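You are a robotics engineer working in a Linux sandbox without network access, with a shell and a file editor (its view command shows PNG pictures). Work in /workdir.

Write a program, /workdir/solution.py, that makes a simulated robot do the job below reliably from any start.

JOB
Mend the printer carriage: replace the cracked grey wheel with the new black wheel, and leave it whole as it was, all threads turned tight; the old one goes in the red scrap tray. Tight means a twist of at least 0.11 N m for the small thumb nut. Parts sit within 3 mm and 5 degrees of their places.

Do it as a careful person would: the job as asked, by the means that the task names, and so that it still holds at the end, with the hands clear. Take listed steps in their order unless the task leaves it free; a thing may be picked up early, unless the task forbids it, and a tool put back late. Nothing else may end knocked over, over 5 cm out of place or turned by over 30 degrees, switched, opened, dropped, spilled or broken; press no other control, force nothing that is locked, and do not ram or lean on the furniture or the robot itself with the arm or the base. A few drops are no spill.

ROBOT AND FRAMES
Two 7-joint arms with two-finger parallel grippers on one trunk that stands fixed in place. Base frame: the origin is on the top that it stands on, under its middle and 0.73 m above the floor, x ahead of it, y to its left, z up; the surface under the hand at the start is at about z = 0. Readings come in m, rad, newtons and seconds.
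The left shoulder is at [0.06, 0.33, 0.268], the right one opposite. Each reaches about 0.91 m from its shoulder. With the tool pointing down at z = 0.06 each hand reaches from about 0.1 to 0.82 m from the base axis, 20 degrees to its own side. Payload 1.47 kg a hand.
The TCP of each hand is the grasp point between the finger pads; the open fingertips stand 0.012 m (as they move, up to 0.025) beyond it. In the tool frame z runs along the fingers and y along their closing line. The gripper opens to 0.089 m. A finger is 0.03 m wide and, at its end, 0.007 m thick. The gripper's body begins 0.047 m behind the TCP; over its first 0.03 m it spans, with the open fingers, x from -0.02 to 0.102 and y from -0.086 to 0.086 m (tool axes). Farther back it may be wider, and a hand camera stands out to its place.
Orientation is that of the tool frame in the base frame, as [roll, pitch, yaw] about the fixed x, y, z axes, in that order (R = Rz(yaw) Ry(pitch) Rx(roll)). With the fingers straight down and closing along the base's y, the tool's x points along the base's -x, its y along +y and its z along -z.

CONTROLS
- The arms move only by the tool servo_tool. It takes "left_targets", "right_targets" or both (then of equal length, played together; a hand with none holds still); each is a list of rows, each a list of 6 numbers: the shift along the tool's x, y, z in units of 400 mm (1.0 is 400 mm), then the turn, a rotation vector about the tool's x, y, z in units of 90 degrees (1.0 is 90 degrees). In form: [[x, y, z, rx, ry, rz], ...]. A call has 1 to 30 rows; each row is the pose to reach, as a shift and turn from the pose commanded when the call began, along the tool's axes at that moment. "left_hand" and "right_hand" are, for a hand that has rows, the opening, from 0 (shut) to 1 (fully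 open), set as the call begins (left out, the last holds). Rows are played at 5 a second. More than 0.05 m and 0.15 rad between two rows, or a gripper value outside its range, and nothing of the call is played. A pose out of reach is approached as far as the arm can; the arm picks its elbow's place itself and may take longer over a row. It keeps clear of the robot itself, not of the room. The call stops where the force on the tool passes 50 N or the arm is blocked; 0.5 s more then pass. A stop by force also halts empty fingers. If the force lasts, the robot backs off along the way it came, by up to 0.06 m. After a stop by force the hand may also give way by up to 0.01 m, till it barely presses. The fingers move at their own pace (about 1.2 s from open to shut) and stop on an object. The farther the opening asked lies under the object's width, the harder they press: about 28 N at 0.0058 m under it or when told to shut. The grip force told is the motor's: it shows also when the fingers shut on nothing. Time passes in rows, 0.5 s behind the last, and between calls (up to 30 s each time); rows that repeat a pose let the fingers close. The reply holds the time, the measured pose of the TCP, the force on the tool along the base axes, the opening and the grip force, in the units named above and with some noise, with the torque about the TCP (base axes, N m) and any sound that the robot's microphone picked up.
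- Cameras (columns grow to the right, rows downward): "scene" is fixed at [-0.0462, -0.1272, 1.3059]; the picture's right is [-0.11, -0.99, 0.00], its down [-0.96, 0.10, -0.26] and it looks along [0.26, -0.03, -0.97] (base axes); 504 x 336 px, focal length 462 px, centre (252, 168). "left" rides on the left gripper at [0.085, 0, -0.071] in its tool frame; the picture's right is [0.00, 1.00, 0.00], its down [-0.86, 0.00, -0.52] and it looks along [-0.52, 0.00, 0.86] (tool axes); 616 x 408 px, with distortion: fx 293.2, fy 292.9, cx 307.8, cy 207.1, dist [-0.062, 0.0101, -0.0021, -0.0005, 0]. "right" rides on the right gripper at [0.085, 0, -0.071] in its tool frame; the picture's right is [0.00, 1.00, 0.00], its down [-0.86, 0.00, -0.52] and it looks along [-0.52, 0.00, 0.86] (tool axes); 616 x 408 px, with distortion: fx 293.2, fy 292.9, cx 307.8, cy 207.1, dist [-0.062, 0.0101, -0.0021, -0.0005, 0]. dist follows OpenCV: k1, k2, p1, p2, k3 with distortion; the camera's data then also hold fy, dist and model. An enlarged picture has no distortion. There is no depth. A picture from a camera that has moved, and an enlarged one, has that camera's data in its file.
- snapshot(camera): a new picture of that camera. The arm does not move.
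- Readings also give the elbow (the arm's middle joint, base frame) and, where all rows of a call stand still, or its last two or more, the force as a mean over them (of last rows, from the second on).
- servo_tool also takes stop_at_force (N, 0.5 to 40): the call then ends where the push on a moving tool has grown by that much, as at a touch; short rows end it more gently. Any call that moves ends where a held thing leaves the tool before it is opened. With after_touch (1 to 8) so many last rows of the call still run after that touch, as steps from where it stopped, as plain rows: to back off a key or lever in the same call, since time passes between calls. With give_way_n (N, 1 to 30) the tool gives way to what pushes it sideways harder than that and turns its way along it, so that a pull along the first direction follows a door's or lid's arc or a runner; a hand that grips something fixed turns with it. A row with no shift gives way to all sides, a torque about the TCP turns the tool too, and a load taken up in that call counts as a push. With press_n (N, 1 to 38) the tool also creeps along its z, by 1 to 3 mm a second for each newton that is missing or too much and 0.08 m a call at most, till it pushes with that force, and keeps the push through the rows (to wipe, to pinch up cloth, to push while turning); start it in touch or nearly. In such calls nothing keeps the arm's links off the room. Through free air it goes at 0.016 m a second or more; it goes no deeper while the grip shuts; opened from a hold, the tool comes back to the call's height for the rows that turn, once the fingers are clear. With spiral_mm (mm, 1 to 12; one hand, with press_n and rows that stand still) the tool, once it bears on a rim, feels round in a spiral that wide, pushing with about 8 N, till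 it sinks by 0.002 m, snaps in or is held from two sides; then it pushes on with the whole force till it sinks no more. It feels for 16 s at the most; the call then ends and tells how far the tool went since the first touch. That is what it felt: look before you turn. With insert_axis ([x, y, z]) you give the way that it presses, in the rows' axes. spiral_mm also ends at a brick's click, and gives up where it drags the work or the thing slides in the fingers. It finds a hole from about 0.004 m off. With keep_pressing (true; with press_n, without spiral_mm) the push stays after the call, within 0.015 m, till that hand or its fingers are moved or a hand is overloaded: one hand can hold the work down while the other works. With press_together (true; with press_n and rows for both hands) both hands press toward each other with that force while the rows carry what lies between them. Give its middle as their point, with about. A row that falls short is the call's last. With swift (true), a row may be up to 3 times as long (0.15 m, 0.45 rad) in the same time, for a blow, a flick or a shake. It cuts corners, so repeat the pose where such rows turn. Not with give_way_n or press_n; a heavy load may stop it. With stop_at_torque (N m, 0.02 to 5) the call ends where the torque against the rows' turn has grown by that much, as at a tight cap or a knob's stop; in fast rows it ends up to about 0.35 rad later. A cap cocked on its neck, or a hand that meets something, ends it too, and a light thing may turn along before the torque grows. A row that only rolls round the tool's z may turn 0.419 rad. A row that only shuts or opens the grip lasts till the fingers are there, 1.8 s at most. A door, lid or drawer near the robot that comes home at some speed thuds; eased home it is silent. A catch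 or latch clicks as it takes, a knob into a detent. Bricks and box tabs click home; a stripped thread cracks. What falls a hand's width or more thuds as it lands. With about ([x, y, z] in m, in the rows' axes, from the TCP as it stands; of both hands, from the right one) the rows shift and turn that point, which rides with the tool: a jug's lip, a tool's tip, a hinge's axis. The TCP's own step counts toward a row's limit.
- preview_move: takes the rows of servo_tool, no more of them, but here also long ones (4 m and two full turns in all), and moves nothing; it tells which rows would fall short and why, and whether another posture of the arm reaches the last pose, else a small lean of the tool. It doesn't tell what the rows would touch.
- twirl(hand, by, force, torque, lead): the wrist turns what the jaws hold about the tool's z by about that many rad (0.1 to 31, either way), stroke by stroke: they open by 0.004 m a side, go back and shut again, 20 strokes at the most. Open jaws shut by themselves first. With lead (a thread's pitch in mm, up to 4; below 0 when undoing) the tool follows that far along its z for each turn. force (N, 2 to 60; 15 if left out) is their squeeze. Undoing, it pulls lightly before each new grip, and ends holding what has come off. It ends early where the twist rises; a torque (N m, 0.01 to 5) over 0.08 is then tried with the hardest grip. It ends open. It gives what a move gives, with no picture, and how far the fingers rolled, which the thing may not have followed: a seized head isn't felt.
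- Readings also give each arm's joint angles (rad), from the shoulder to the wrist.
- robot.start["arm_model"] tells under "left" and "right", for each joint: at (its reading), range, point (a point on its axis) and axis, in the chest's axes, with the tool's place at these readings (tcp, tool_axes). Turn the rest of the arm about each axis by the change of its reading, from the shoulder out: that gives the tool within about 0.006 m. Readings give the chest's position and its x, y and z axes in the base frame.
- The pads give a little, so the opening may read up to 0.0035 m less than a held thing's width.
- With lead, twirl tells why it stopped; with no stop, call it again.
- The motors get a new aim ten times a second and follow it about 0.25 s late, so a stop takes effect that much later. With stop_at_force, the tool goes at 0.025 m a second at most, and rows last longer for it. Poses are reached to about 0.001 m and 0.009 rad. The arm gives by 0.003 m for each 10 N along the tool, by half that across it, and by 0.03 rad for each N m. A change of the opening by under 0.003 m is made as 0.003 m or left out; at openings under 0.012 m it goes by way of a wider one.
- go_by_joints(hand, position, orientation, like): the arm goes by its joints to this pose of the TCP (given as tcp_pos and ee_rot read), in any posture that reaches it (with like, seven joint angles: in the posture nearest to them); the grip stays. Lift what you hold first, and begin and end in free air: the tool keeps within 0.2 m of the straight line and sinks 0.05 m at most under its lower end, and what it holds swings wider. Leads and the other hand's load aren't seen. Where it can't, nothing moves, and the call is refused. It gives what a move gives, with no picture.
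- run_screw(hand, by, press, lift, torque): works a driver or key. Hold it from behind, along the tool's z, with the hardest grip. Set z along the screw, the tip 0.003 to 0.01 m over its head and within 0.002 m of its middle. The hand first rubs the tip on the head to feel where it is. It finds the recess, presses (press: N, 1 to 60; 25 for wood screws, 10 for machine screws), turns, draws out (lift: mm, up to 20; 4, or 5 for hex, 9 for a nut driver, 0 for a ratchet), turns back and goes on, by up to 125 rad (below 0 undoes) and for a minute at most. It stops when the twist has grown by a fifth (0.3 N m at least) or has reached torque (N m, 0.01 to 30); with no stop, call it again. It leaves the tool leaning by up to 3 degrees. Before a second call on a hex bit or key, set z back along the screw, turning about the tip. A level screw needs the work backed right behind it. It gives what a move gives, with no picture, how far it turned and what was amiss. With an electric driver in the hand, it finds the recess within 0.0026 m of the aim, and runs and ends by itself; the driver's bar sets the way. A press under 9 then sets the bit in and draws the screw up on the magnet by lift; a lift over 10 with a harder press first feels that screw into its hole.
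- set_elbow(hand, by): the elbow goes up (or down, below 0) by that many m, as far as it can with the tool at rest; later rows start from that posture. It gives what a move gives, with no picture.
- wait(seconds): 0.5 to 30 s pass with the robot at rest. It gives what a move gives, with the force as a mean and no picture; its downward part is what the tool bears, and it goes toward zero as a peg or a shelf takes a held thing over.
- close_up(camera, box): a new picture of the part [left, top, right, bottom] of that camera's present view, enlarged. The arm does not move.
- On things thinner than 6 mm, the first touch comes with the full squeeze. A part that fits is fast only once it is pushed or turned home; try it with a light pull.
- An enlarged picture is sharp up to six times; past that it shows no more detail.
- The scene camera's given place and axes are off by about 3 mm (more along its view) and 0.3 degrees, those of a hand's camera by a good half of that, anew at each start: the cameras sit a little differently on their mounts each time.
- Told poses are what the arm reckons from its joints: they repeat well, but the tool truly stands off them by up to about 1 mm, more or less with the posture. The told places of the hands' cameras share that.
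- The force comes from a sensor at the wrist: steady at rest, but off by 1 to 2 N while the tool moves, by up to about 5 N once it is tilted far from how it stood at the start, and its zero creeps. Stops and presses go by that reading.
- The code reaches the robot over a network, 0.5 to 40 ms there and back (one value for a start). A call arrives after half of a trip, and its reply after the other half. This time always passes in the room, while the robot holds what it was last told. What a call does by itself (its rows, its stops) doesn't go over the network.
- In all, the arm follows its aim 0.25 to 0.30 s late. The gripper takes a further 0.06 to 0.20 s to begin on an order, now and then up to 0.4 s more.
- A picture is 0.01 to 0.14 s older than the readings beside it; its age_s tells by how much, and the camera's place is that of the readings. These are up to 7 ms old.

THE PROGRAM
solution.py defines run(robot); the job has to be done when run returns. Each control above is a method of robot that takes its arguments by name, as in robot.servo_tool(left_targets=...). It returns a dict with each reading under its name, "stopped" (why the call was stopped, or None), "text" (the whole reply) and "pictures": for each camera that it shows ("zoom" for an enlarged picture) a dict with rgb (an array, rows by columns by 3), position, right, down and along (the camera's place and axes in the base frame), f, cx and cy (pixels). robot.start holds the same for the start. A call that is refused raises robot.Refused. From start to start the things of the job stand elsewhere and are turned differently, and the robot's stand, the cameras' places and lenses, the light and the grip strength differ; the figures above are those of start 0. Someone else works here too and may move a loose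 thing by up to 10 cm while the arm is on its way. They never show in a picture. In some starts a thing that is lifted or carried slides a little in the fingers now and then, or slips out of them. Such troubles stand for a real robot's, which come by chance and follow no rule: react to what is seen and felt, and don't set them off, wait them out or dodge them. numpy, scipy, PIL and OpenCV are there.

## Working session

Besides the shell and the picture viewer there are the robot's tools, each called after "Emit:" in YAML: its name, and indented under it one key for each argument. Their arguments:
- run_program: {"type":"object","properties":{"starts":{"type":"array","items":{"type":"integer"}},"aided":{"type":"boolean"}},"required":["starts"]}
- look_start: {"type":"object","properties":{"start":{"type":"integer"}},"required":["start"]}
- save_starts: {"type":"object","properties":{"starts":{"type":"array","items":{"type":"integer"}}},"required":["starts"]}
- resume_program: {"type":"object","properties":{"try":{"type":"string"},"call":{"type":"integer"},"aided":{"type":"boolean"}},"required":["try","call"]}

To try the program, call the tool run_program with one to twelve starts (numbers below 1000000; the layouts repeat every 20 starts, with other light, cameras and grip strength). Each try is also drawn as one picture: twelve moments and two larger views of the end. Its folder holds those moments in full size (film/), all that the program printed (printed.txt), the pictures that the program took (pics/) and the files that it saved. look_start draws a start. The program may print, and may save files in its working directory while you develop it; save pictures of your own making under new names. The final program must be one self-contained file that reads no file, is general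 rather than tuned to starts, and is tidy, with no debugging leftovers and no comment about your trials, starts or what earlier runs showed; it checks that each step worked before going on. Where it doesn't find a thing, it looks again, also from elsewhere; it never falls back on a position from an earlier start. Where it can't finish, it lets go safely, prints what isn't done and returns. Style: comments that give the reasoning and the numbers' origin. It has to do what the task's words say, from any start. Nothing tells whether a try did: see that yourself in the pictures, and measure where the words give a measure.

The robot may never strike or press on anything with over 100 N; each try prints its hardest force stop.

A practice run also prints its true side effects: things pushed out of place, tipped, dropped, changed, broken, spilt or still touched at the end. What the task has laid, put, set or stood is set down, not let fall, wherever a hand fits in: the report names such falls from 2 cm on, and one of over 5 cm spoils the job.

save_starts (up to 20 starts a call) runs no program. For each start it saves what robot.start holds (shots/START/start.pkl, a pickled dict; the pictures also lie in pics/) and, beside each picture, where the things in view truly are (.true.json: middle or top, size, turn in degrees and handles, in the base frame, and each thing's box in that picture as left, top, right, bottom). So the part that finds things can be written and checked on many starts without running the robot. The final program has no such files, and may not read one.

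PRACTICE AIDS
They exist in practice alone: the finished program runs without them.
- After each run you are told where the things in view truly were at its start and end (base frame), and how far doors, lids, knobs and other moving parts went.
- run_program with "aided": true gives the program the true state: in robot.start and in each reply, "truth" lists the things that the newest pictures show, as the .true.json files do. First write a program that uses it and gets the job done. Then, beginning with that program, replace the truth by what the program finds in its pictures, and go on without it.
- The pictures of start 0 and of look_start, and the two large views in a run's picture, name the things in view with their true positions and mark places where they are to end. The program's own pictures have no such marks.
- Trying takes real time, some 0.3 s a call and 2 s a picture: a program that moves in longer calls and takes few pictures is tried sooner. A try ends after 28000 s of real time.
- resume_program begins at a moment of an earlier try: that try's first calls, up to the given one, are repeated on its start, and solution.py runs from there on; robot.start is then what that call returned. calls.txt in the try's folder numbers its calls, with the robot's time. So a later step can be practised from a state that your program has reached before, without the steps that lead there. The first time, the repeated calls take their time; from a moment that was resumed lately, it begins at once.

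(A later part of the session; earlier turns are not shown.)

```bash
cd /workdir; python3 -c "
import json,pickle
from PIL import Image
import numpy as np
for i in range(20):
    s=pickle.load(open(f'shots/{i}/start.pkl','rb'))
    print('---',i,s['left_tcp_pos'],s['left_ee_rot'],s['right_tcp_pos'],s['right_ee_rot'],s['chest position'], s['pictures']['scene']['position'],s['pictures']['scene']['along'],s['pictures']['scene']['f'])
    d=json.load(open(f'shots/{i}/pics/000_scene.true.json'))
    for t in d['things']:
        print('   ',t['name'],t.get('centre',t.get('top')),t.get('size'),t.get('yaw'), 'B' if 'box' in t else '')
for k in range(5):
    im=Image.new('RGB',(2016,1344))
    for j in range(4):
        s=pickle.load(open(f'shots/{k*4+j}/start.pkl','rb'))
        im.paste(Image.fromarray(s['pictures']['scene']['rgb']).resize((1008,672),Image.BICUBIC),((j%2)*1008,(j//2)*672))
    im.save(f'pics/scenes{k}.png')
" > /tmp/o.txt; head -c 29000 /tmp/o.txt
```

```text
--- 0 [0.3911, 0.029, 0.3084] [3.141, 0.001, 3.141] [0.4946, -0.4356, 0.3152] [-3.141, 0.0, -3.141] [0.0001, -0.0, 0.2678] [-0.0462 -0.1272  1.3059] [ 0.2602 -0.0276 -0.9652] 461.6
    print head [0.306, -0.086, 0.044] [0.08, 0.085, 0.088] -32.0 B
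    black wheel [0.097, 0.053, 0.005] [0.024, 0.024, 0.01] -124.0 B
    black wheel [0.3, -0.044, 0.059] [0.024, 0.024, 0.01] -32.0 
    black wheel [0.347, -0.073, 0.059] [0.024, 0.024, 0.01] -32.0 
    back plate [0.312, -0.077, 0.07] [0.074, 0.06, 0.012] -32.0 B
    small thumb nut [0.3, -0.095, 0.084] [0.022, 0.022, 0.014] -32.0 B
    small thumb nut [0.3, -0.044, 0.084] [0.022, 0.022, 0.014] -32.0 B
    small thumb nut [0.347, -0.073, 0.084] [0.022, 0.022, 0.014] -32.0 B
    cracked grey wheel [0.3, -0.095, 0.059] [0.024, 0.024, 0.01] -32.0 
    red scrap tray [0.302, -0.234, 0.004] [0.074, 0.094] 37.0 
    leaflet [0.562, -0.246, 0.133] [0.42, 0.193, 0.265] -100.0 B
    brown flat box left lid wing [0.506, -0.598, 0.002] None None 
    brown flat box left back ear [0.395, -0.588, 0.002] None None 
    resin pawn [0.37, 0.27, 0.022] [0.026, 0.026, 0.045] 180.0 B
    resin bishop [0.445, 0.27, 0.028] [0.031, 0.031, 0.055] 180.0 B
    corner post [0.305, 0.295, 0.035] [0.02, 0.02, 0.069] -90.0 B
--- 1 [0.4406, 0.1426, 0.2767] [3.142, 0.0, 3.141] [0.3511, -0.1735, 0.3459] [3.14, 0.002, 3.14] [-0.0002, -0.0, 0.268] [-0.0569  0.3599  0.8243] [ 0.3459 -0.5654 -0.7488] 461.6
    print head [0.21, -0.011, 0.044] [0.08, 0.085, 0.088] -49.0 B
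    black wheel [0.333, -0.068, 0.005] [0.024, 0.024, 0.01] 130.0 B
    black wheel [0.216, 0.032, 0.059] [0.024, 0.024, 0.01] -49.0 B
    black wheel [0.253, -0.011, 0.059] [0.024, 0.024, 0.01] -49.0 
    back plate [0.218, -0.004, 0.07] [0.074, 0.06, 0.012] -49.0 B
    small thumb nut [0.202, -0.018, 0.084] [0.022, 0.022, 0.014] -49.0 B
    small thumb nut [0.216, 0.032, 0.084] [0.022, 0.022, 0.014] -49.0 B
    small thumb nut [0.253, -0.011, 0.084] [0.022, 0.022, 0.014] -49.0 B
    cracked grey wheel [0.202, -0.018, 0.059] [0.024, 0.024, 0.01] -49.0 B
    red scrap tray [0.336, -0.215, 0.004] [0.074, 0.094] 67.0 
    resin bishop [0.445, 0.27, 0.028] [0.031, 0.031, 0.055] -180.0 
    resin pawn [0.37, 0.27, 0.022] [0.026, 0.026, 0.045] -180.0 
    resin rook [0.425, 0.345, 0.025] [0.036, 0.036, 0.049] -180.0 
    leaflet [0.56, -0.177, 0.133] [0.42, 0.193, 0.265] -91.0 B
    red scrap tray [0.336, -0.215, 0.012] [0.08, 0.1, 0.024] 67.0 B
--- 2 [0.3787, 0.0992, 0.3433] [3.142, 0.0, -3.14] [0.3581, -0.1592, 0.3295] [3.142, 0.0, -3.142] [-0.0002, -0.0, 0.2681] [0.8552 0.1741 0.7886] [-0.5911 -0.1782 -0.7867] 461.6
    print head [0.552, -0.031, 0.044] [0.08, 0.085, 0.088] 169.0 B
    black wheel [0.396, -0.046, 0.005] [0.024, 0.024, 0.01] 87.0 B
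    black wheel [0.573, -0.068, 0.059] [0.024, 0.024, 0.01] 169.0 B
    black wheel [0.518, -0.057, 0.059] [0.024, 0.024, 0.01] 169.0 B
    back plate [0.55, -0.042, 0.07] [0.074, 0.06, 0.012] 169.0 B
    small thumb nut [0.554, -0.02, 0.084] [0.022, 0.022, 0.014] 169.0 B
    small thumb nut [0.573, -0.068, 0.084] [0.022, 0.022, 0.014] 169.0 B
    small thumb nut [0.518, -0.057, 0.084] [0.022, 0.022, 0.014] 169.0 B
    cracked grey wheel [0.554, -0.02, 0.059] [0.024, 0.024, 0.01] 169.0 B
    red scrap tray [0.272, 0.004, 0.004] [0.074, 0.094] -1.0 
    leaflet [0.369, -0.258, 0.133] [0.42, 0.193, 0.265] 176.0 B
    red scrap tray [0.272, 0.004, 0.012] [0.08, 0.1, 0.024] -1.0 B
--- 3 [0.4613, -0.0265, 0.2913] [3.142, -0.003, -3.141] [0.4631, -0.443, 0.2783] [-3.142, 0.0, 3.14] [0.0002, 0.0001, 0.2678] [ 0.0731 -0.9444  0.3301] [ 0.373   0.9068 -0.1963] 461.6
    print head [0.346, -0.1, 0.044] [0.08, 0.085, 0.088] -128.0 B
    black wheel [0.152, -0.199, 0.005] [0.024, 0.024, 0.01] -86.0 B
    black wheel [0.389, -0.098, 0.059] [0.024, 0.024, 0.01] -128.0 B
    black wheel [0.354, -0.142, 0.059] [0.024, 0.024, 0.01] -128.0 B
    back plate [0.355, -0.107, 0.07] [0.074, 0.06, 0.012] -128.0 B
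    small thumb nut [0.338, -0.093, 0.084] [0.022, 0.022, 0.014] -128.0 B
    small thumb nut [0.389, -0.098, 0.084] [0.022, 0.022, 0.014] -128.0 B
    small thumb nut [0.354, -0.142, 0.084] [0.022, 0.022, 0.014] -128.0 B
    cracked grey wheel [0.338, -0.093, 0.059] [0.024, 0.024, 0.01] -128.0 B
    red scrap tray [0.408, -0.26, 0.004] [0.074, 0.094] -33.0 
    leaflet [0.582, -0.208, 0.133] [0.42, 0.193, 0.265] -91.0 B
    red scrap tray [0.408, -0.26, 0.012] [0.08, 0.1, 0.024] -33.0 B
    resin bishop [0.445, 0.17, 0.028] [0.031, 0.031, 0.055] 180.0 B
    resin pawn [0.37, 0.17, 0.022] [0.026, 0.026, 0.045] 180.0 B
    corner post [0.305, 0.195, 0.035] [0.02, 0.02, 0.069] -90.0 B
    brown flat box left back ear [0.395, -0.688, 0.002] None None 
--- 4 [0.4599, -0.0531, 0.2346] [3.142, 0.0, -3.142] [0.3446, -0.3689, 0.3555] [3.14, -0.002, 3.138] [-0.0001, 0.0001, 0.2679] [-0.0059 -0.889   0.4539] [ 0.3164  0.8847 -0.3424] 461.6
    print head [0.25, -0.293, 0.044] [0.08, 0.085, 0.088] -17.0 B
    black wheel [0.293, 0.001, 0.005] [0.024, 0.024, 0.01] 81.0 B
    black wheel [0.232, -0.254, 0.059] [0.024, 0.024, 0.01] -17.0 B
    black wheel [0.286, -0.271, 0.059] [0.024, 0.024, 0.01] -17.0 B
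    back plate [0.253, -0.283, 0.07] [0.074, 0.06, 0.012] -17.0 B
    small thumb nut [0.247, -0.304, 0.084] [0.022, 0.022, 0.014] -17.0 B
    small thumb nut [0.232, -0.254, 0.084] [0.022, 0.022, 0.014] -17.0 B
    small thumb nut [0.286, -0.271, 0.084] [0.022, 0.022, 0.014] -17.0 B
    cracked grey wheel [0.247, -0.304, 0.059] [0.024, 0.024, 0.01] -17.0 B
    red scrap tray [0.405, -0.102, 0.004] [0.074, 0.094] -127.0 
    leaflet [0.59, -0.139, 0.133] [0.42, 0.193, 0.265] -90.0 B
    red scrap tray [0.405, -0.102, 0.012] [0.08, 0.1, 0.024] -127.0 B
    resin bishop [0.445, 0.27, 0.028] [0.031, 0.031, 0.055] -180.0 B
    resin pawn [0.37, 0.27, 0.022] [0.026, 0.026, 0.045] -180.0 B
    brown flat box left back ear [0.395, -0.588, 0.002] None None 
    brown flat box left side [0.283, -0.588, 0.002] None None 
--- 5 [0.4622, -0.0015, 0.3124] [3.141, 0.0, 3.14] [0.4347, -0.4924, 0.2919] [3.141, 0.0, -3.142] [0.0001, 0.0001, 0.2679] [-0.1449 -0.9193  0.3576] [ 0.6238  0.7438 -0.24  ] 461.6
    print head [0.326, -0.181, 0.044] [0.08, 0.085, 0.088] -50.0 B
    black wheel [0.261, -0.073, 0.005] [0.024, 0.024, 0.01] 63.0 B
    black wheel [0.333, -0.139, 0.059] [0.024, 0.024, 0.01] -50.0 B
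    spacer [0.369, -0.182, 0.05] [0.012, 0.012, 0.008] -50.0 
    black wheel [0.369, -0.182, 0.059] [0.024, 0.024, 0.01] -50.0 B
    back plate [0.335, -0.174, 0.07] [0.074, 0.06, 0.012] -50.0 B
    small thumb nut [0.318, -0.188, 0.084] [0.022, 0.022, 0.014] -50.0 B
    small thumb nut [0.333, -0.139, 0.084] [0.022, 0.022, 0.014] -50.0 B
    small thumb nut [0.369, -0.182, 0.084] [0.022, 0.022, 0.014] -50.0 B
    cracked grey wheel [0.318, -0.188, 0.059] [0.024, 0.024, 0.01] -50.0 B
    red scrap tray [0.274, -0.328, 0.004] [0.074, 0.094] -152.0 
    leaflet [0.546, -0.26, 0.133] [0.42, 0.193, 0.265] -99.0 B
    resin bishop [0.445, 0.17, 0.028] [0.031, 0.031, 0.055] 180.0 B
    brown flat box left back ear [0.395, -0.688, 0.002] None None B
    resin pawn [0.37, 0.17, 0.022] [0.026, 0.026, 0.045] 180.0 B
    brown flat box left lid wing [0.506, -0.698, 0.002] None None B
--- 6 [0.458, -0.0648, 0.2577] [3.142, 0.0, 3.141] [0.3513, -0.3862, 0.3561] [3.142, 0.0, 3.142] [-0.0001, -0.0, 0.268] [ 0.0611 -0.0759  0.938 ] [ 0.279  -0.0476 -0.9591] 461.6
    print head [0.343, -0.162, 0.044] [0.08, 0.085, 0.088] -107.0 B
    black wheel [0.12, -0.191, 0.005] [0.024, 0.024, 0.01] -140.0 B
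    black wheel [0.382, -0.145, 0.059] [0.024, 0.024, 0.01] -107.0 B
    black wheel [0.365, -0.198, 0.059] [0.024, 0.024, 0.01] -107.0 B
    back plate [0.353, -0.165, 0.07] [0.074, 0.06, 0.012] -107.0 B
    small thumb nut [0.332, -0.159, 0.084] [0.022, 0.022, 0.014] -107.0 B
    small thumb nut [0.382, -0.145, 0.084] [0.022, 0.022, 0.014] -107.0 B
    small thumb nut [0.365, -0.198, 0.084] [0.022, 0.022, 0.014] -107.0 B
    cracked grey wheel [0.332, -0.159, 0.059] [0.024, 0.024, 0.01] -107.0 B
    red scrap tray [0.3, -0.31, 0.004] [0.074, 0.094] -90.0 
    leaflet [0.537, -0.102, 0.133] [0.42, 0.193, 0.265] -95.0 B
    red scrap tray [0.3, -0.31, 0.012] [0.08, 0.1, 0.024] -90.0 B
    brown flat box left back ear [0.395, -0.588, 0.002] None None 
    resin bishop [0.445, 0.27, 0.028] [0.031, 0.031, 0.055] -180.0 B
    brown flat box left side [0.283, -0.588, 0.002] None None 
    resin pawn [0.37, 0.27, 0.022] [0.026, 0.026, 0.045] -180.0 B
--- 7 [0.4617, 0.03, 0.2968] [3.141, 0.0, -3.141] [0.3766, -0.269, 0.3286] [-3.142, 0.002, -3.14] [-0.0001, -0.0, 0.268] [-0.1232 -0.4499  0.7974] [ 0.4581  0.4955 -0.738 ] 461.6
    print head [0.2, -0.076, 0.044] [0.08, 0.085, 0.088] -55.0 B
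    black wheel [0.175, 0.109, 0.005] [0.024, 0.024, 0.01] -151.0 B
    black wheel [0.21, -0.035, 0.059] [0.024, 0.024, 0.01] -55.0 B
    black wheel [0.242, -0.081, 0.059] [0.024, 0.024, 0.01] -55.0 B
    back plate [0.209, -0.07, 0.07] [0.074, 0.06, 0.012] -55.0 B
    small thumb nut [0.191, -0.083, 0.084] [0.022, 0.022, 0.014] -55.0 B
    small thumb nut [0.21, -0.035, 0.084] [0.022, 0.022, 0.014] -55.0 B
    small thumb nut [0.242, -0.081, 0.084] [0.022, 0.022, 0.014] -55.0 B
    cracked grey wheel [0.191, -0.083, 0.059] [0.024, 0.024, 0.01] -55.0 B
    red scrap tray [0.339, -0.182, 0.004] [0.074, 0.094] 158.0 
    leaflet [0.52, -0.003, 0.133] [0.42, 0.193, 0.265] -93.0 B
    red scrap tray [0.339, -0.182, 0.012] [0.08, 0.1, 0.024] 158.0 B
    resin bishop [0.395, 0.32, 0.028] [0.031, 0.031, 0.055] 180.0 B
    brown flat box left back ear [0.345, -0.538, 0.002] None None 
    resin pawn [0.32, 0.32, 0.022] [0.026, 0.026, 0.045] 180.0 B
    brown flat box left lid wing [0.456, -0.548, 0.002] None None 
--- 8 [0.4619, -0.0285, 0.3014] [3.141, 0.0, 3.14] [0.3629, -0.5287, 0.3575] [-3.14, 0.002, 3.14] [0.0, -0.0002, 0.2681] [-0.2688  0.2869  1.1304] [ 0.4752 -0.4246 -0.7706] 461.6
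    print head [0.284, -0.273, 0.044] [0.08, 0.085, 0.088] -66.0 B
    black wheel [0.188, -0.099, 0.005] [0.024, 0.024, 0.01] 60.0 B
    black wheel [0.302, -0.235, 0.059] [0.024, 0.024, 0.01] -66.0 
    black wheel [0.325, -0.286, 0.059] [0.024, 0.024, 0.01] -66.0 
    back plate [0.294, -0.269, 0.07] [0.074, 0.06, 0.012] -66.0 B
    small thumb nut [0.274, -0.278, 0.084] [0.022, 0.022, 0.014] -66.0 B
    small thumb nut [0.302, -0.235, 0.084] [0.022, 0.022, 0.014] -66.0 B
    small thumb nut [0.325, -0.286, 0.084] [0.022, 0.022, 0.014] -66.0 B
    cracked grey wheel [0.274, -0.278, 0.059] [0.024, 0.024, 0.01] -66.0 B
    red scrap tray [0.16, -0.177, 0.004] [0.074, 0.094] 96.0 
    leaflet [0.517, -0.2, 0.133] [0.42, 0.193, 0.265] -95.0 B
    brown flat box left back ear [0.345, -0.638, 0.002] None None 
    resin bishop [0.395, 0.22, 0.028] [0.031, 0.031, 0.055] 180.0 
    brown flat box left lid wing [0.456, -0.648, 0.002] None None B
    brown flat box left side [0.233, -0.638, 0.002] None None 
    resin pawn [0.32, 0.22, 0.022] [0.026, 0.026, 0.045] 180.0 B
--- 9 [0.3886, 0.0512, 0.2856] [3.141, 0.0, -3.141] [0.4436, -0.3952, 0.2611] [-3.14, 0.001, 3.142] [-0.0001, -0.0001, 0.2678] [-0.1234  0.3019  0.8348] [ 0.5123 -0.4698 -0.719 ] 461.6
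    print head [0.381, -0.098, 0.044] [0.08, 0.085, 0.088] -160.0 B
    black wheel [0.392, 0.041, 0.005] [0.024, 0.024, 0.01] -126.0 B
    spacer [0.418, -0.118, 0.05] [0.012, 0.012, 0.008] -160.0 
    black wheel [0.418, -0.118, 0.059] [0.024, 0.024, 0.01] -160.0 B
    spacer [0.365, -0.137, 0.05] [0.012, 0.012, 0.008] -160.0 
    black wheel [0.365, -0.137, 0.059] [0.024, 0.024, 0.01] -160.0 B
    back plate [0.385, -0.108, 0.07] [0.074, 0.06, 0.012] -160.0 B
    small thumb nut [0.377, -0.087, 0.084] [0.022, 0.022, 0.014] -160.0 B
    small thumb nut [0.418, -0.118, 0.084] [0.022, 0.022, 0.014] -160.0 B
    small thumb nut [0.365, -0.137, 0.084] [0.022, 0.022, 0.014] -160.0 B
    cracked grey wheel [0.377, -0.087, 0.059] [0.024, 0.024, 0.01] -160.0 B
    red scrap tray [0.24, -0.087, 0.004] [0.074, 0.094] -179.0 
    leaflet [0.571, 0.011, 0.133] [0.42, 0.193, 0.265] -92.0 B
    brown flat box left back ear [0.395, -0.488, 0.002] None None B
    brown flat box left lid wing [0.506, -0.498, 0.002] None None B
    brown flat box left side [0.283, -0.488, 0.002] None None B
--- 10 [0.4563, -0.0784, 0.2597] [-3.141, 0.0, 3.14] [0.3245, -0.49, 0.3141] [3.141, 0.0, 3.14] [0.0002, 0.0, 0.2681] [0.224  0.5506 0.3475] [-0.0098 -0.9596 -0.2811] 408.7
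    print head [0.204, -0.25, 0.044] [0.08, 0.085, 0.088] -171.0 B
    black wheel [0.153, 0.046, 0.005] [0.024, 0.024, 0.01] 164.0 B
    black wheel [0.237, -0.278, 0.059] [0.024, 0.024, 0.01] -171.0 B
    black wheel [0.182, -0.286, 0.059] [0.024, 0.024, 0.01] -171.0 B
    back plate [0.206, -0.261, 0.07] [0.074, 0.06, 0.012] -171.0 B
    small thumb nut [0.203, -0.24, 0.084] [0.022, 0.022, 0.014] -171.0 B
    small thumb nut [0.237, -0.278, 0.084] [0.022, 0.022, 0.014] -171.0 B
    small thumb nut [0.182, -0.286, 0.084] [0.022, 0.022, 0.014] -171.0 B
    cracked grey wheel [0.203, -0.24, 0.059] [0.024, 0.024, 0.01] -171.0 B
    red scrap tray [0.237, -0.093, 0.004] [0.074, 0.094] -67.0 
    leaflet [0.511, -0.258, 0.133] [0.42, 0.193, 0.265] -102.0 B
    red scrap tray [0.237, -0.093, 0.012] [0.08, 0.1, 0.024] -67.0 B
    brown flat box left back ear [0.345, -0.638, 0.002] None None B
    brown flat box left side [0.233, -0.638, 0.002] None None B
    brown flat box left lid wing [0.456, -0.648, 0.002] None None B
    resin bishop [0.395, 0.22, 0.028] [0.031, 0.031, 0.055] 180.0 
--- 11 [0.3736, 0.1168, 0.337] [3.142, 0.0, 3.141] [0.4187, -0.197, 0.3023] [-3.141, 0.0, 3.14] [-0.0002, -0.0001, 0.2681] [-0.1485  0.435   0.739 ] [ 0.4255 -0.6271 -0.6525] 461.6
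    print head [0.158, 0.003, 0.044] [0.08, 0.085, 0.088] -90.0 B
    black wheel [0.27, -0.062, 0.005] [0.024, 0.024, 0.01] -33.0 B
    black wheel [0.19, 0.031, 0.059] [0.024, 0.024, 0.01] -90.0 B
    black wheel [0.19, -0.025, 0.059] [0.024, 0.024, 0.01] -90.0 B
    back plate [0.168, 0.003, 0.07] [0.074, 0.06, 0.012] -90.0 B
    small thumb nut [0.147, 0.003, 0.084] [0.022, 0.022, 0.014] -90.0 B
    small thumb nut [0.19, 0.031, 0.084] [0.022, 0.022, 0.014] -90.0 B
    small thumb nut [0.19, -0.025, 0.084] [0.022, 0.022, 0.014] -90.0 B
    cracked grey wheel [0.147, 0.003, 0.059] [0.024, 0.024, 0.01] -90.0 B
    red scrap tray [0.26, -0.145, 0.004] [0.074, 0.094] -93.0 
    leaflet [0.524, -0.094, 0.133] [0.42, 0.193, 0.265] -86.0 B
    red scrap tray [0.26, -0.145, 0.012] [0.08, 0.1, 0.024] -93.0 B
    resin pawn [0.37, 0.27, 0.022] [0.026, 0.026, 0.045] 180.0 
    corner post [0.305, 0.295, 0.035] [0.02, 0.02, 0.069] -90.0 
    resin bishop [0.445, 0.27, 0.028] [0.031, 0.031, 0.055] 180.0 
    corner post [0.24, 0.295, 0.035] [0.02, 0.02, 0.069] -90.0 
--- 12 [0.46, 0.0513, 0.2344] [-3.142, 0.0, 3.141] [0.3899, -0.3648, 0.288] [3.142, 0.0, 3.14] [-0.0, 0.0001, 0.268] [-0.2416  0.1758  0.7033] [ 0.7025 -0.3525 -0.6182] 461.6
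    print head [0.377, -0.087, 0.044] [0.08, 0.085, 0.088] -57.0 B
    black wheel [0.21, -0.248, 0.005] [0.024, 0.024, 0.01] -174.0 B
    black wheel [0.389, -0.046, 0.059] [0.024, 0.024, 0.01] -57.0 B
    black wheel [0.419, -0.093, 0.059] [0.024, 0.024, 0.01] -57.0 
    back plate [0.386, -0.081, 0.07] [0.074, 0.06, 0.012] -57.0 B
    small thumb nut [0.368, -0.093, 0.084] [0.022, 0.022, 0.014] -57.0 B
    small thumb nut [0.389, -0.046, 0.084] [0.022, 0.022, 0.014] -57.0 B
    small thumb nut [0.419, -0.093, 0.084] [0.022, 0.022, 0.014] -57.0 B
    cracked grey wheel [0.368, -0.093, 0.059] [0.024, 0.024, 0.01] -57.0 B
    red scrap tray [0.31, -0.269, 0.004] [0.074, 0.094] 146.0 
    resin bishop [0.445, 0.17, 0.028] [0.031, 0.031, 0.055] 180.0 B
    resin pawn [0.37, 0.17, 0.022] [0.026, 0.026, 0.045] 180.0 B
    leaflet [0.582, -0.363, 0.133] [0.42, 0.193, 0.265] -83.0 B
    resin rook [0.425, 0.245, 0.025] [0.036, 0.036, 0.049] 180.0 B
    corner post [0.305, 0.195, 0.035] [0.02, 0.02, 0.069] -90.0 B
    red scrap tray [0.31, -0.269, 0.012] [0.08, 0.1, 0.024] 146.0 B
--- 13 [0.4625, 0.0045, 0.3319] [3.142, 0.0, 3.141] [0.4067, -0.4955, 0.2891] [-3.142, 0.0, -3.141] [-0.0001, 0.0001, 0.2681] [-0.4882  0.3187  0.9435] [ 0.656  -0.3868 -0.6481] 461.6
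    print head [0.226, -0.066, 0.044] [0.08, 0.085, 0.088] -46.0 B
    black wheel [0.225, -0.365, 0.005] [0.024, 0.024, 0.01] 159.0 B
    black wheel [0.229, -0.024, 0.059] [0.024, 0.024, 0.01] -46.0 B
    back plate [0.233, -0.059, 0.07] [0.074, 0.06, 0.012] -46.0 B
    small thumb nut [0.218, -0.074, 0.084] [0.022, 0.022, 0.014] -46.0 B
    small thumb nut [0.229, -0.024, 0.084] [0.022, 0.022, 0.014] -46.0 B
    small thumb nut [0.268, -0.064, 0.084] [0.022, 0.022, 0.014] -46.0 B
    cracked grey wheel [0.218, -0.074, 0.059] [0.024, 0.024, 0.01] -46.0 B
    red scrap tray [0.306, -0.24, 0.004] [0.074, 0.094] -9.0 
    leaflet [0.51, -0.3, 0.133] [0.42, 0.193, 0.265] -77.0 B
    brown flat box left back ear [0.345, -0.688, 0.002] None None 
    brown flat box left lid wing [0.456, -0.698, 0.002] None None 
    resin bishop [0.395, 0.17, 0.028] [0.031, 0.031, 0.055] -180.0 
    resin pawn [0.32, 0.17, 0.022] [0.026, 0.026, 0.045] -180.0 
    brown flat box left side [0.233, -0.688, 0.002] None None B
    red scrap tray [0.306, -0.24, 0.012] [0.08, 0.1, 0.024] -9.0 B
--- 14 [0.3864, -0.0644, 0.3424] [3.142, 0.0, -3.141] [0.3193, -0.4573, 0.2593] [-3.138, 0.0, -3.141] [-0.0, 0.0, 0.2681] [-0.1784  0.2247  0.7501] [ 0.4639 -0.5359 -0.7054] 461.6
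    print head [0.135, -0.117, 0.044] [0.08, 0.085, 0.088] -90.0 B
    black wheel [0.331, -0.233, 0.005] [0.024, 0.024, 0.01] 70.0 B
    black wheel [0.167, -0.089, 0.059] [0.024, 0.024, 0.01] -90.0 B
    black wheel [0.167, -0.145, 0.059] [0.024, 0.024, 0.01] -90.0 B
    back plate [0.146, -0.117, 0.07] [0.074, 0.06, 0.012] -90.0 B
    small thumb nut [0.124, -0.117, 0.084] [0.022, 0.022, 0.014] -90.0 B
    small thumb nut [0.167, -0.089, 0.084] [0.022, 0.022, 0.014] -90.0 B
    small thumb nut [0.167, -0.145, 0.084] [0.022, 0.022, 0.014] -90.0 B
    cracked grey wheel [0.124, -0.117, 0.059] [0.024, 0.024, 0.01] -90.0 B
    red scrap tray [0.369, -0.141, 0.004] [0.074, 0.094] -97.0 
    red scrap tray [0.369, -0.141, 0.012] [0.08, 0.1, 0.024] -97.0 B
    brown flat box left side [0.283, -0.688, 0.002] None None 
    brown flat box left back ear [0.395, -0.688, 0.002] None None 
    leaflet [0.559, -0.252, 0.133] [0.42, 0.193, 0.265] -94.0 B
    brown flat box left front ear [0.171, -0.688, 0.002] None None 
    brown flat box left lid wing [0.506, -0.698, 0.002] None None B
--- 15 [0.4628, 0.0095, 0.2826] [3.141, 0.002, 3.14] [0.4345, -0.4955, 0.3455] [-3.135, 0.001, 3.14] [-0.0001, 0.0001, 0.2682] [0.0129 0.2168 0.8822] [ 0.2836 -0.5611 -0.7777] 413.6
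    print head [0.306, -0.154, 0.044] [0.08, 0.085, 0.088] -104.0 B
    black wheel [0.346, -0.001, 0.005] [0.024, 0.024, 0.01] -94.0 B
    black wheel [0.344, -0.135, 0.059] [0.024, 0.024, 0.01] -104.0 B
    black wheel [0.33, -0.189, 0.059] [0.024, 0.024, 0.01] -104.0 
    back plate [0.316, -0.157, 0.07] [0.074, 0.06, 0.012] -104.0 B
    small thumb nut [0.295, -0.152, 0.084] [0.022, 0.022, 0.014] -104.0 B
    small thumb nut [0.344, -0.135, 0.084] [0.022, 0.022, 0.014] -104.0 B
    small thumb nut [0.33, -0.189, 0.084] [0.022, 0.022, 0.014] -104.0 B
    cracked grey wheel [0.295, -0.152, 0.059] [0.024, 0.024, 0.01] -104.0 B
    red scrap tray [0.133, -0.149, 0.004] [0.074, 0.094] 105.0 
    leaflet [0.545, -0.161, 0.133] [0.42, 0.193, 0.265] -91.0 B
    brown flat box left lid wing [0.456, -0.598, 0.002] None None B
    brown flat box left back ear [0.345, -0.588, 0.002] None None B
    resin bishop [0.395, 0.27, 0.028] [0.031, 0.031, 0.055] 180.0 
    brown flat box lid [0.452, -0.7, 0.002] None None B
    brown flat box left side [0.233, -0.588, 0.002] None None B
--- 16 [0.4317, 0.4419, 0.2815] [-3.142, 0.0, 3.14] [0.4926, 0.035, 0.2691] [-3.14, -0.002, 3.142] [0.0001, -0.0002, 0.268] [-0.2381 -0.2824  0.6846] [ 0.5525  0.5111 -0.6584] 392.2
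    print head [0.214, 0.15, 0.044] [0.08, 0.085, 0.088] -136.0 B
    black wheel [0.339, -0.004, 0.005] [0.024, 0.024, 0.01] -169.0 B
    black wheel [0.216, 0.107, 0.059] [0.024, 0.024, 0.01] -136.0 B
    back plate [0.221, 0.142, 0.07] [0.074, 0.06, 0.012] -136.0 B
    small thumb nut [0.206, 0.158, 0.084] [0.022, 0.022, 0.014] -136.0 B
    small thumb nut [0.256, 0.146, 0.084] [0.022, 0.022, 0.014] -136.0 B
    small thumb nut [0.216, 0.107, 0.084] [0.022, 0.022, 0.014] -136.0 B
    cracked grey wheel [0.206, 0.158, 0.059] [0.024, 0.024, 0.01] -136.0 B
    red scrap tray [0.193, -0.048, 0.004] [0.074, 0.094] 132.0 
    leaflet [0.501, 0.094, 0.133] [0.42, 0.193, 0.265] -92.0 B
    resin bishop [0.395, 0.42, 0.028] [0.031, 0.031, 0.055] 180.0 B
    resin rook [0.375, 0.495, 0.025] [0.036, 0.036, 0.049] 180.0 B
    resin pawn [0.32, 0.42, 0.022] [0.026, 0.026, 0.045] 180.0 B
    corner post [0.255, 0.445, 0.035] [0.02, 0.02, 0.069] -90.0 B
    leaflet [0.539, 0.68, 0.133] [0.42, 0.193, 0.265] -90.0 B
    corner post [0.19, 0.445, 0.035] [0.02, 0.02, 0.069] -90.0 B
--- 17 [0.4624, -0.0014, 0.283] [-3.14, 0.0, 3.14] [0.4583, -0.4834, 0.2694] [3.142, 0.002, -3.141] [0.0002, -0.0002, 0.2682] [-0.1742  0.344   0.6853] [ 0.5745 -0.5566 -0.6001] 461.6
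    print head [0.357, -0.099, 0.044] [0.08, 0.085, 0.088] -124.0 B
    black wheel [0.155, -0.108, 0.005] [0.024, 0.024, 0.01] -127.0 B
    black wheel [0.399, -0.094, 0.059] [0.024, 0.024, 0.01] -124.0 B
    black wheel [0.368, -0.14, 0.059] [0.024, 0.024, 0.01] -124.0 B
    back plate [0.366, -0.105, 0.07] [0.074, 0.06, 0.012] -124.0 B
    small thumb nut [0.348, -0.093, 0.084] [0.022, 0.022, 0.014] -124.0 B
    small thumb nut [0.399, -0.094, 0.084] [0.022, 0.022, 0.014] -124.0 B
    small thumb nut [0.368, -0.14, 0.084] [0.022, 0.022, 0.014] -124.0 B
    cracked grey wheel [0.348, -0.093, 0.059] [0.024, 0.024, 0.01] -124.0 B
    red scrap tray [0.195, -0.265, 0.004] [0.074, 0.094] -138.0 
    leaflet [0.54, -0.09, 0.133] [0.42, 0.193, 0.265] -89.0 B
    brown flat box left lid wing [0.456, -0.648, 0.002] None None B
    brown flat box left back ear [0.345, -0.638, 0.002] None None B
    resin bishop [0.395, 0.22, 0.028] [0.031, 0.031, 0.055] 180.0 
    brown flat box lid [0.452, -0.75, 0.002] None None B
    brown flat box lid flap [0.555, -0.75, 0.002] None None B
--- 18 [0.39, -0.0254, 0.3576] [3.14, 0.0, 3.14] [0.408, -0.4944, 0.2798] [-3.14, 0.0, -3.14] [-0.0, -0.0001, 0.2678] [0.0516 0.2293 0.8119] [ 0.243 -0.609 -0.755] 461.6
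    print head [0.288, -0.098, 0.044] [0.08, 0.085, 0.088] -85.0 B
    black wheel [0.133, -0.191, 0.005] [0.024, 0.024, 0.01] 50.0 B
    black wheel [0.318, -0.067, 0.059] [0.024, 0.024, 0.01] -85.0 B
    black wheel [0.323, -0.123, 0.059] [0.024, 0.024, 0.01] -85.0 B
    back plate [0.299, -0.097, 0.07] [0.074, 0.06, 0.012] -85.0 B
    small thumb nut [0.277, -0.099, 0.084] [0.022, 0.022, 0.014] -85.0 B
    small thumb nut [0.318, -0.067, 0.084] [0.022, 0.022, 0.014] -85.0 B
    small thumb nut [0.323, -0.123, 0.084] [0.022, 0.022, 0.014] -85.0 B
    cracked grey wheel [0.277, -0.099, 0.059] [0.024, 0.024, 0.01] -85.0 B
    red scrap tray [0.213, -0.281, 0.004] [0.074, 0.094] -179.0 
    leaflet [0.494, -0.244, 0.133] [0.42, 0.193, 0.265] -96.0 B
    brown flat box left back ear [0.395, -0.688, 0.002] None None B
    brown flat box left lid wing [0.506, -0.698, 0.002] None None B
    brown flat box left side [0.283, -0.688, 0.002] None None B
    resin pawn [0.37, 0.17, 0.022] [0.026, 0.026, 0.045] -180.0 
    resin bishop [0.445, 0.17, 0.028] [0.031, 0.031, 0.055] -180.0 
--- 19 [0.4618, -0.0255, 0.3581] [-3.141, 0.0, -3.142] [0.341, -0.4856, 0.2607] [3.14, 0.002, -3.142] [0.0001, -0.0002, 0.268] [-0.0684  0.2926  0.688 ] [ 0.4773 -0.6225 -0.6203] 461.6
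    print head [0.298, -0.235, 0.044] [0.08, 0.085, 0.088] -98.0 B
    spacer [0.287, -0.234, 0.05] [0.012, 0.012, 0.008] -98.0 
    black wheel [0.38, -0.173, 0.005] [0.024, 0.024, 0.01] -35.0 B
    black wheel [0.333, -0.212, 0.059] [0.024, 0.024, 0.01] -98.0 B
    black wheel [0.326, -0.267, 0.059] [0.024, 0.024, 0.01] -98.0 
    back plate [0.308, -0.237, 0.07] [0.074, 0.06, 0.012] -98.0 B
    small thumb nut [0.287, -0.234, 0.084] [0.022, 0.022, 0.014] -97.0 B
    small thumb nut [0.333, -0.212, 0.084] [0.022, 0.022, 0.014] -97.0 B
    small thumb nut [0.326, -0.267, 0.084] [0.022, 0.022, 0.014] -97.0 B
    cracked grey wheel [0.287, -0.234, 0.059] [0.024, 0.024, 0.01] -98.0 B
    red scrap tray [0.3, -0.36, 0.004] [0.074, 0.094] -90.0 
    red scrap tray [0.3, -0.36, 0.012] [0.08, 0.1, 0.024] -90.0 B
    leaflet [0.539, -0.132, 0.133] [0.42, 0.193, 0.265] -86.0 B
    brown flat box left back ear [0.395, -0.638, 0.002] None None B
    brown flat box left side [0.283, -0.638, 0.002] None None B
    brown flat box left lid wing [0.506, -0.648, 0.002] None None B
```

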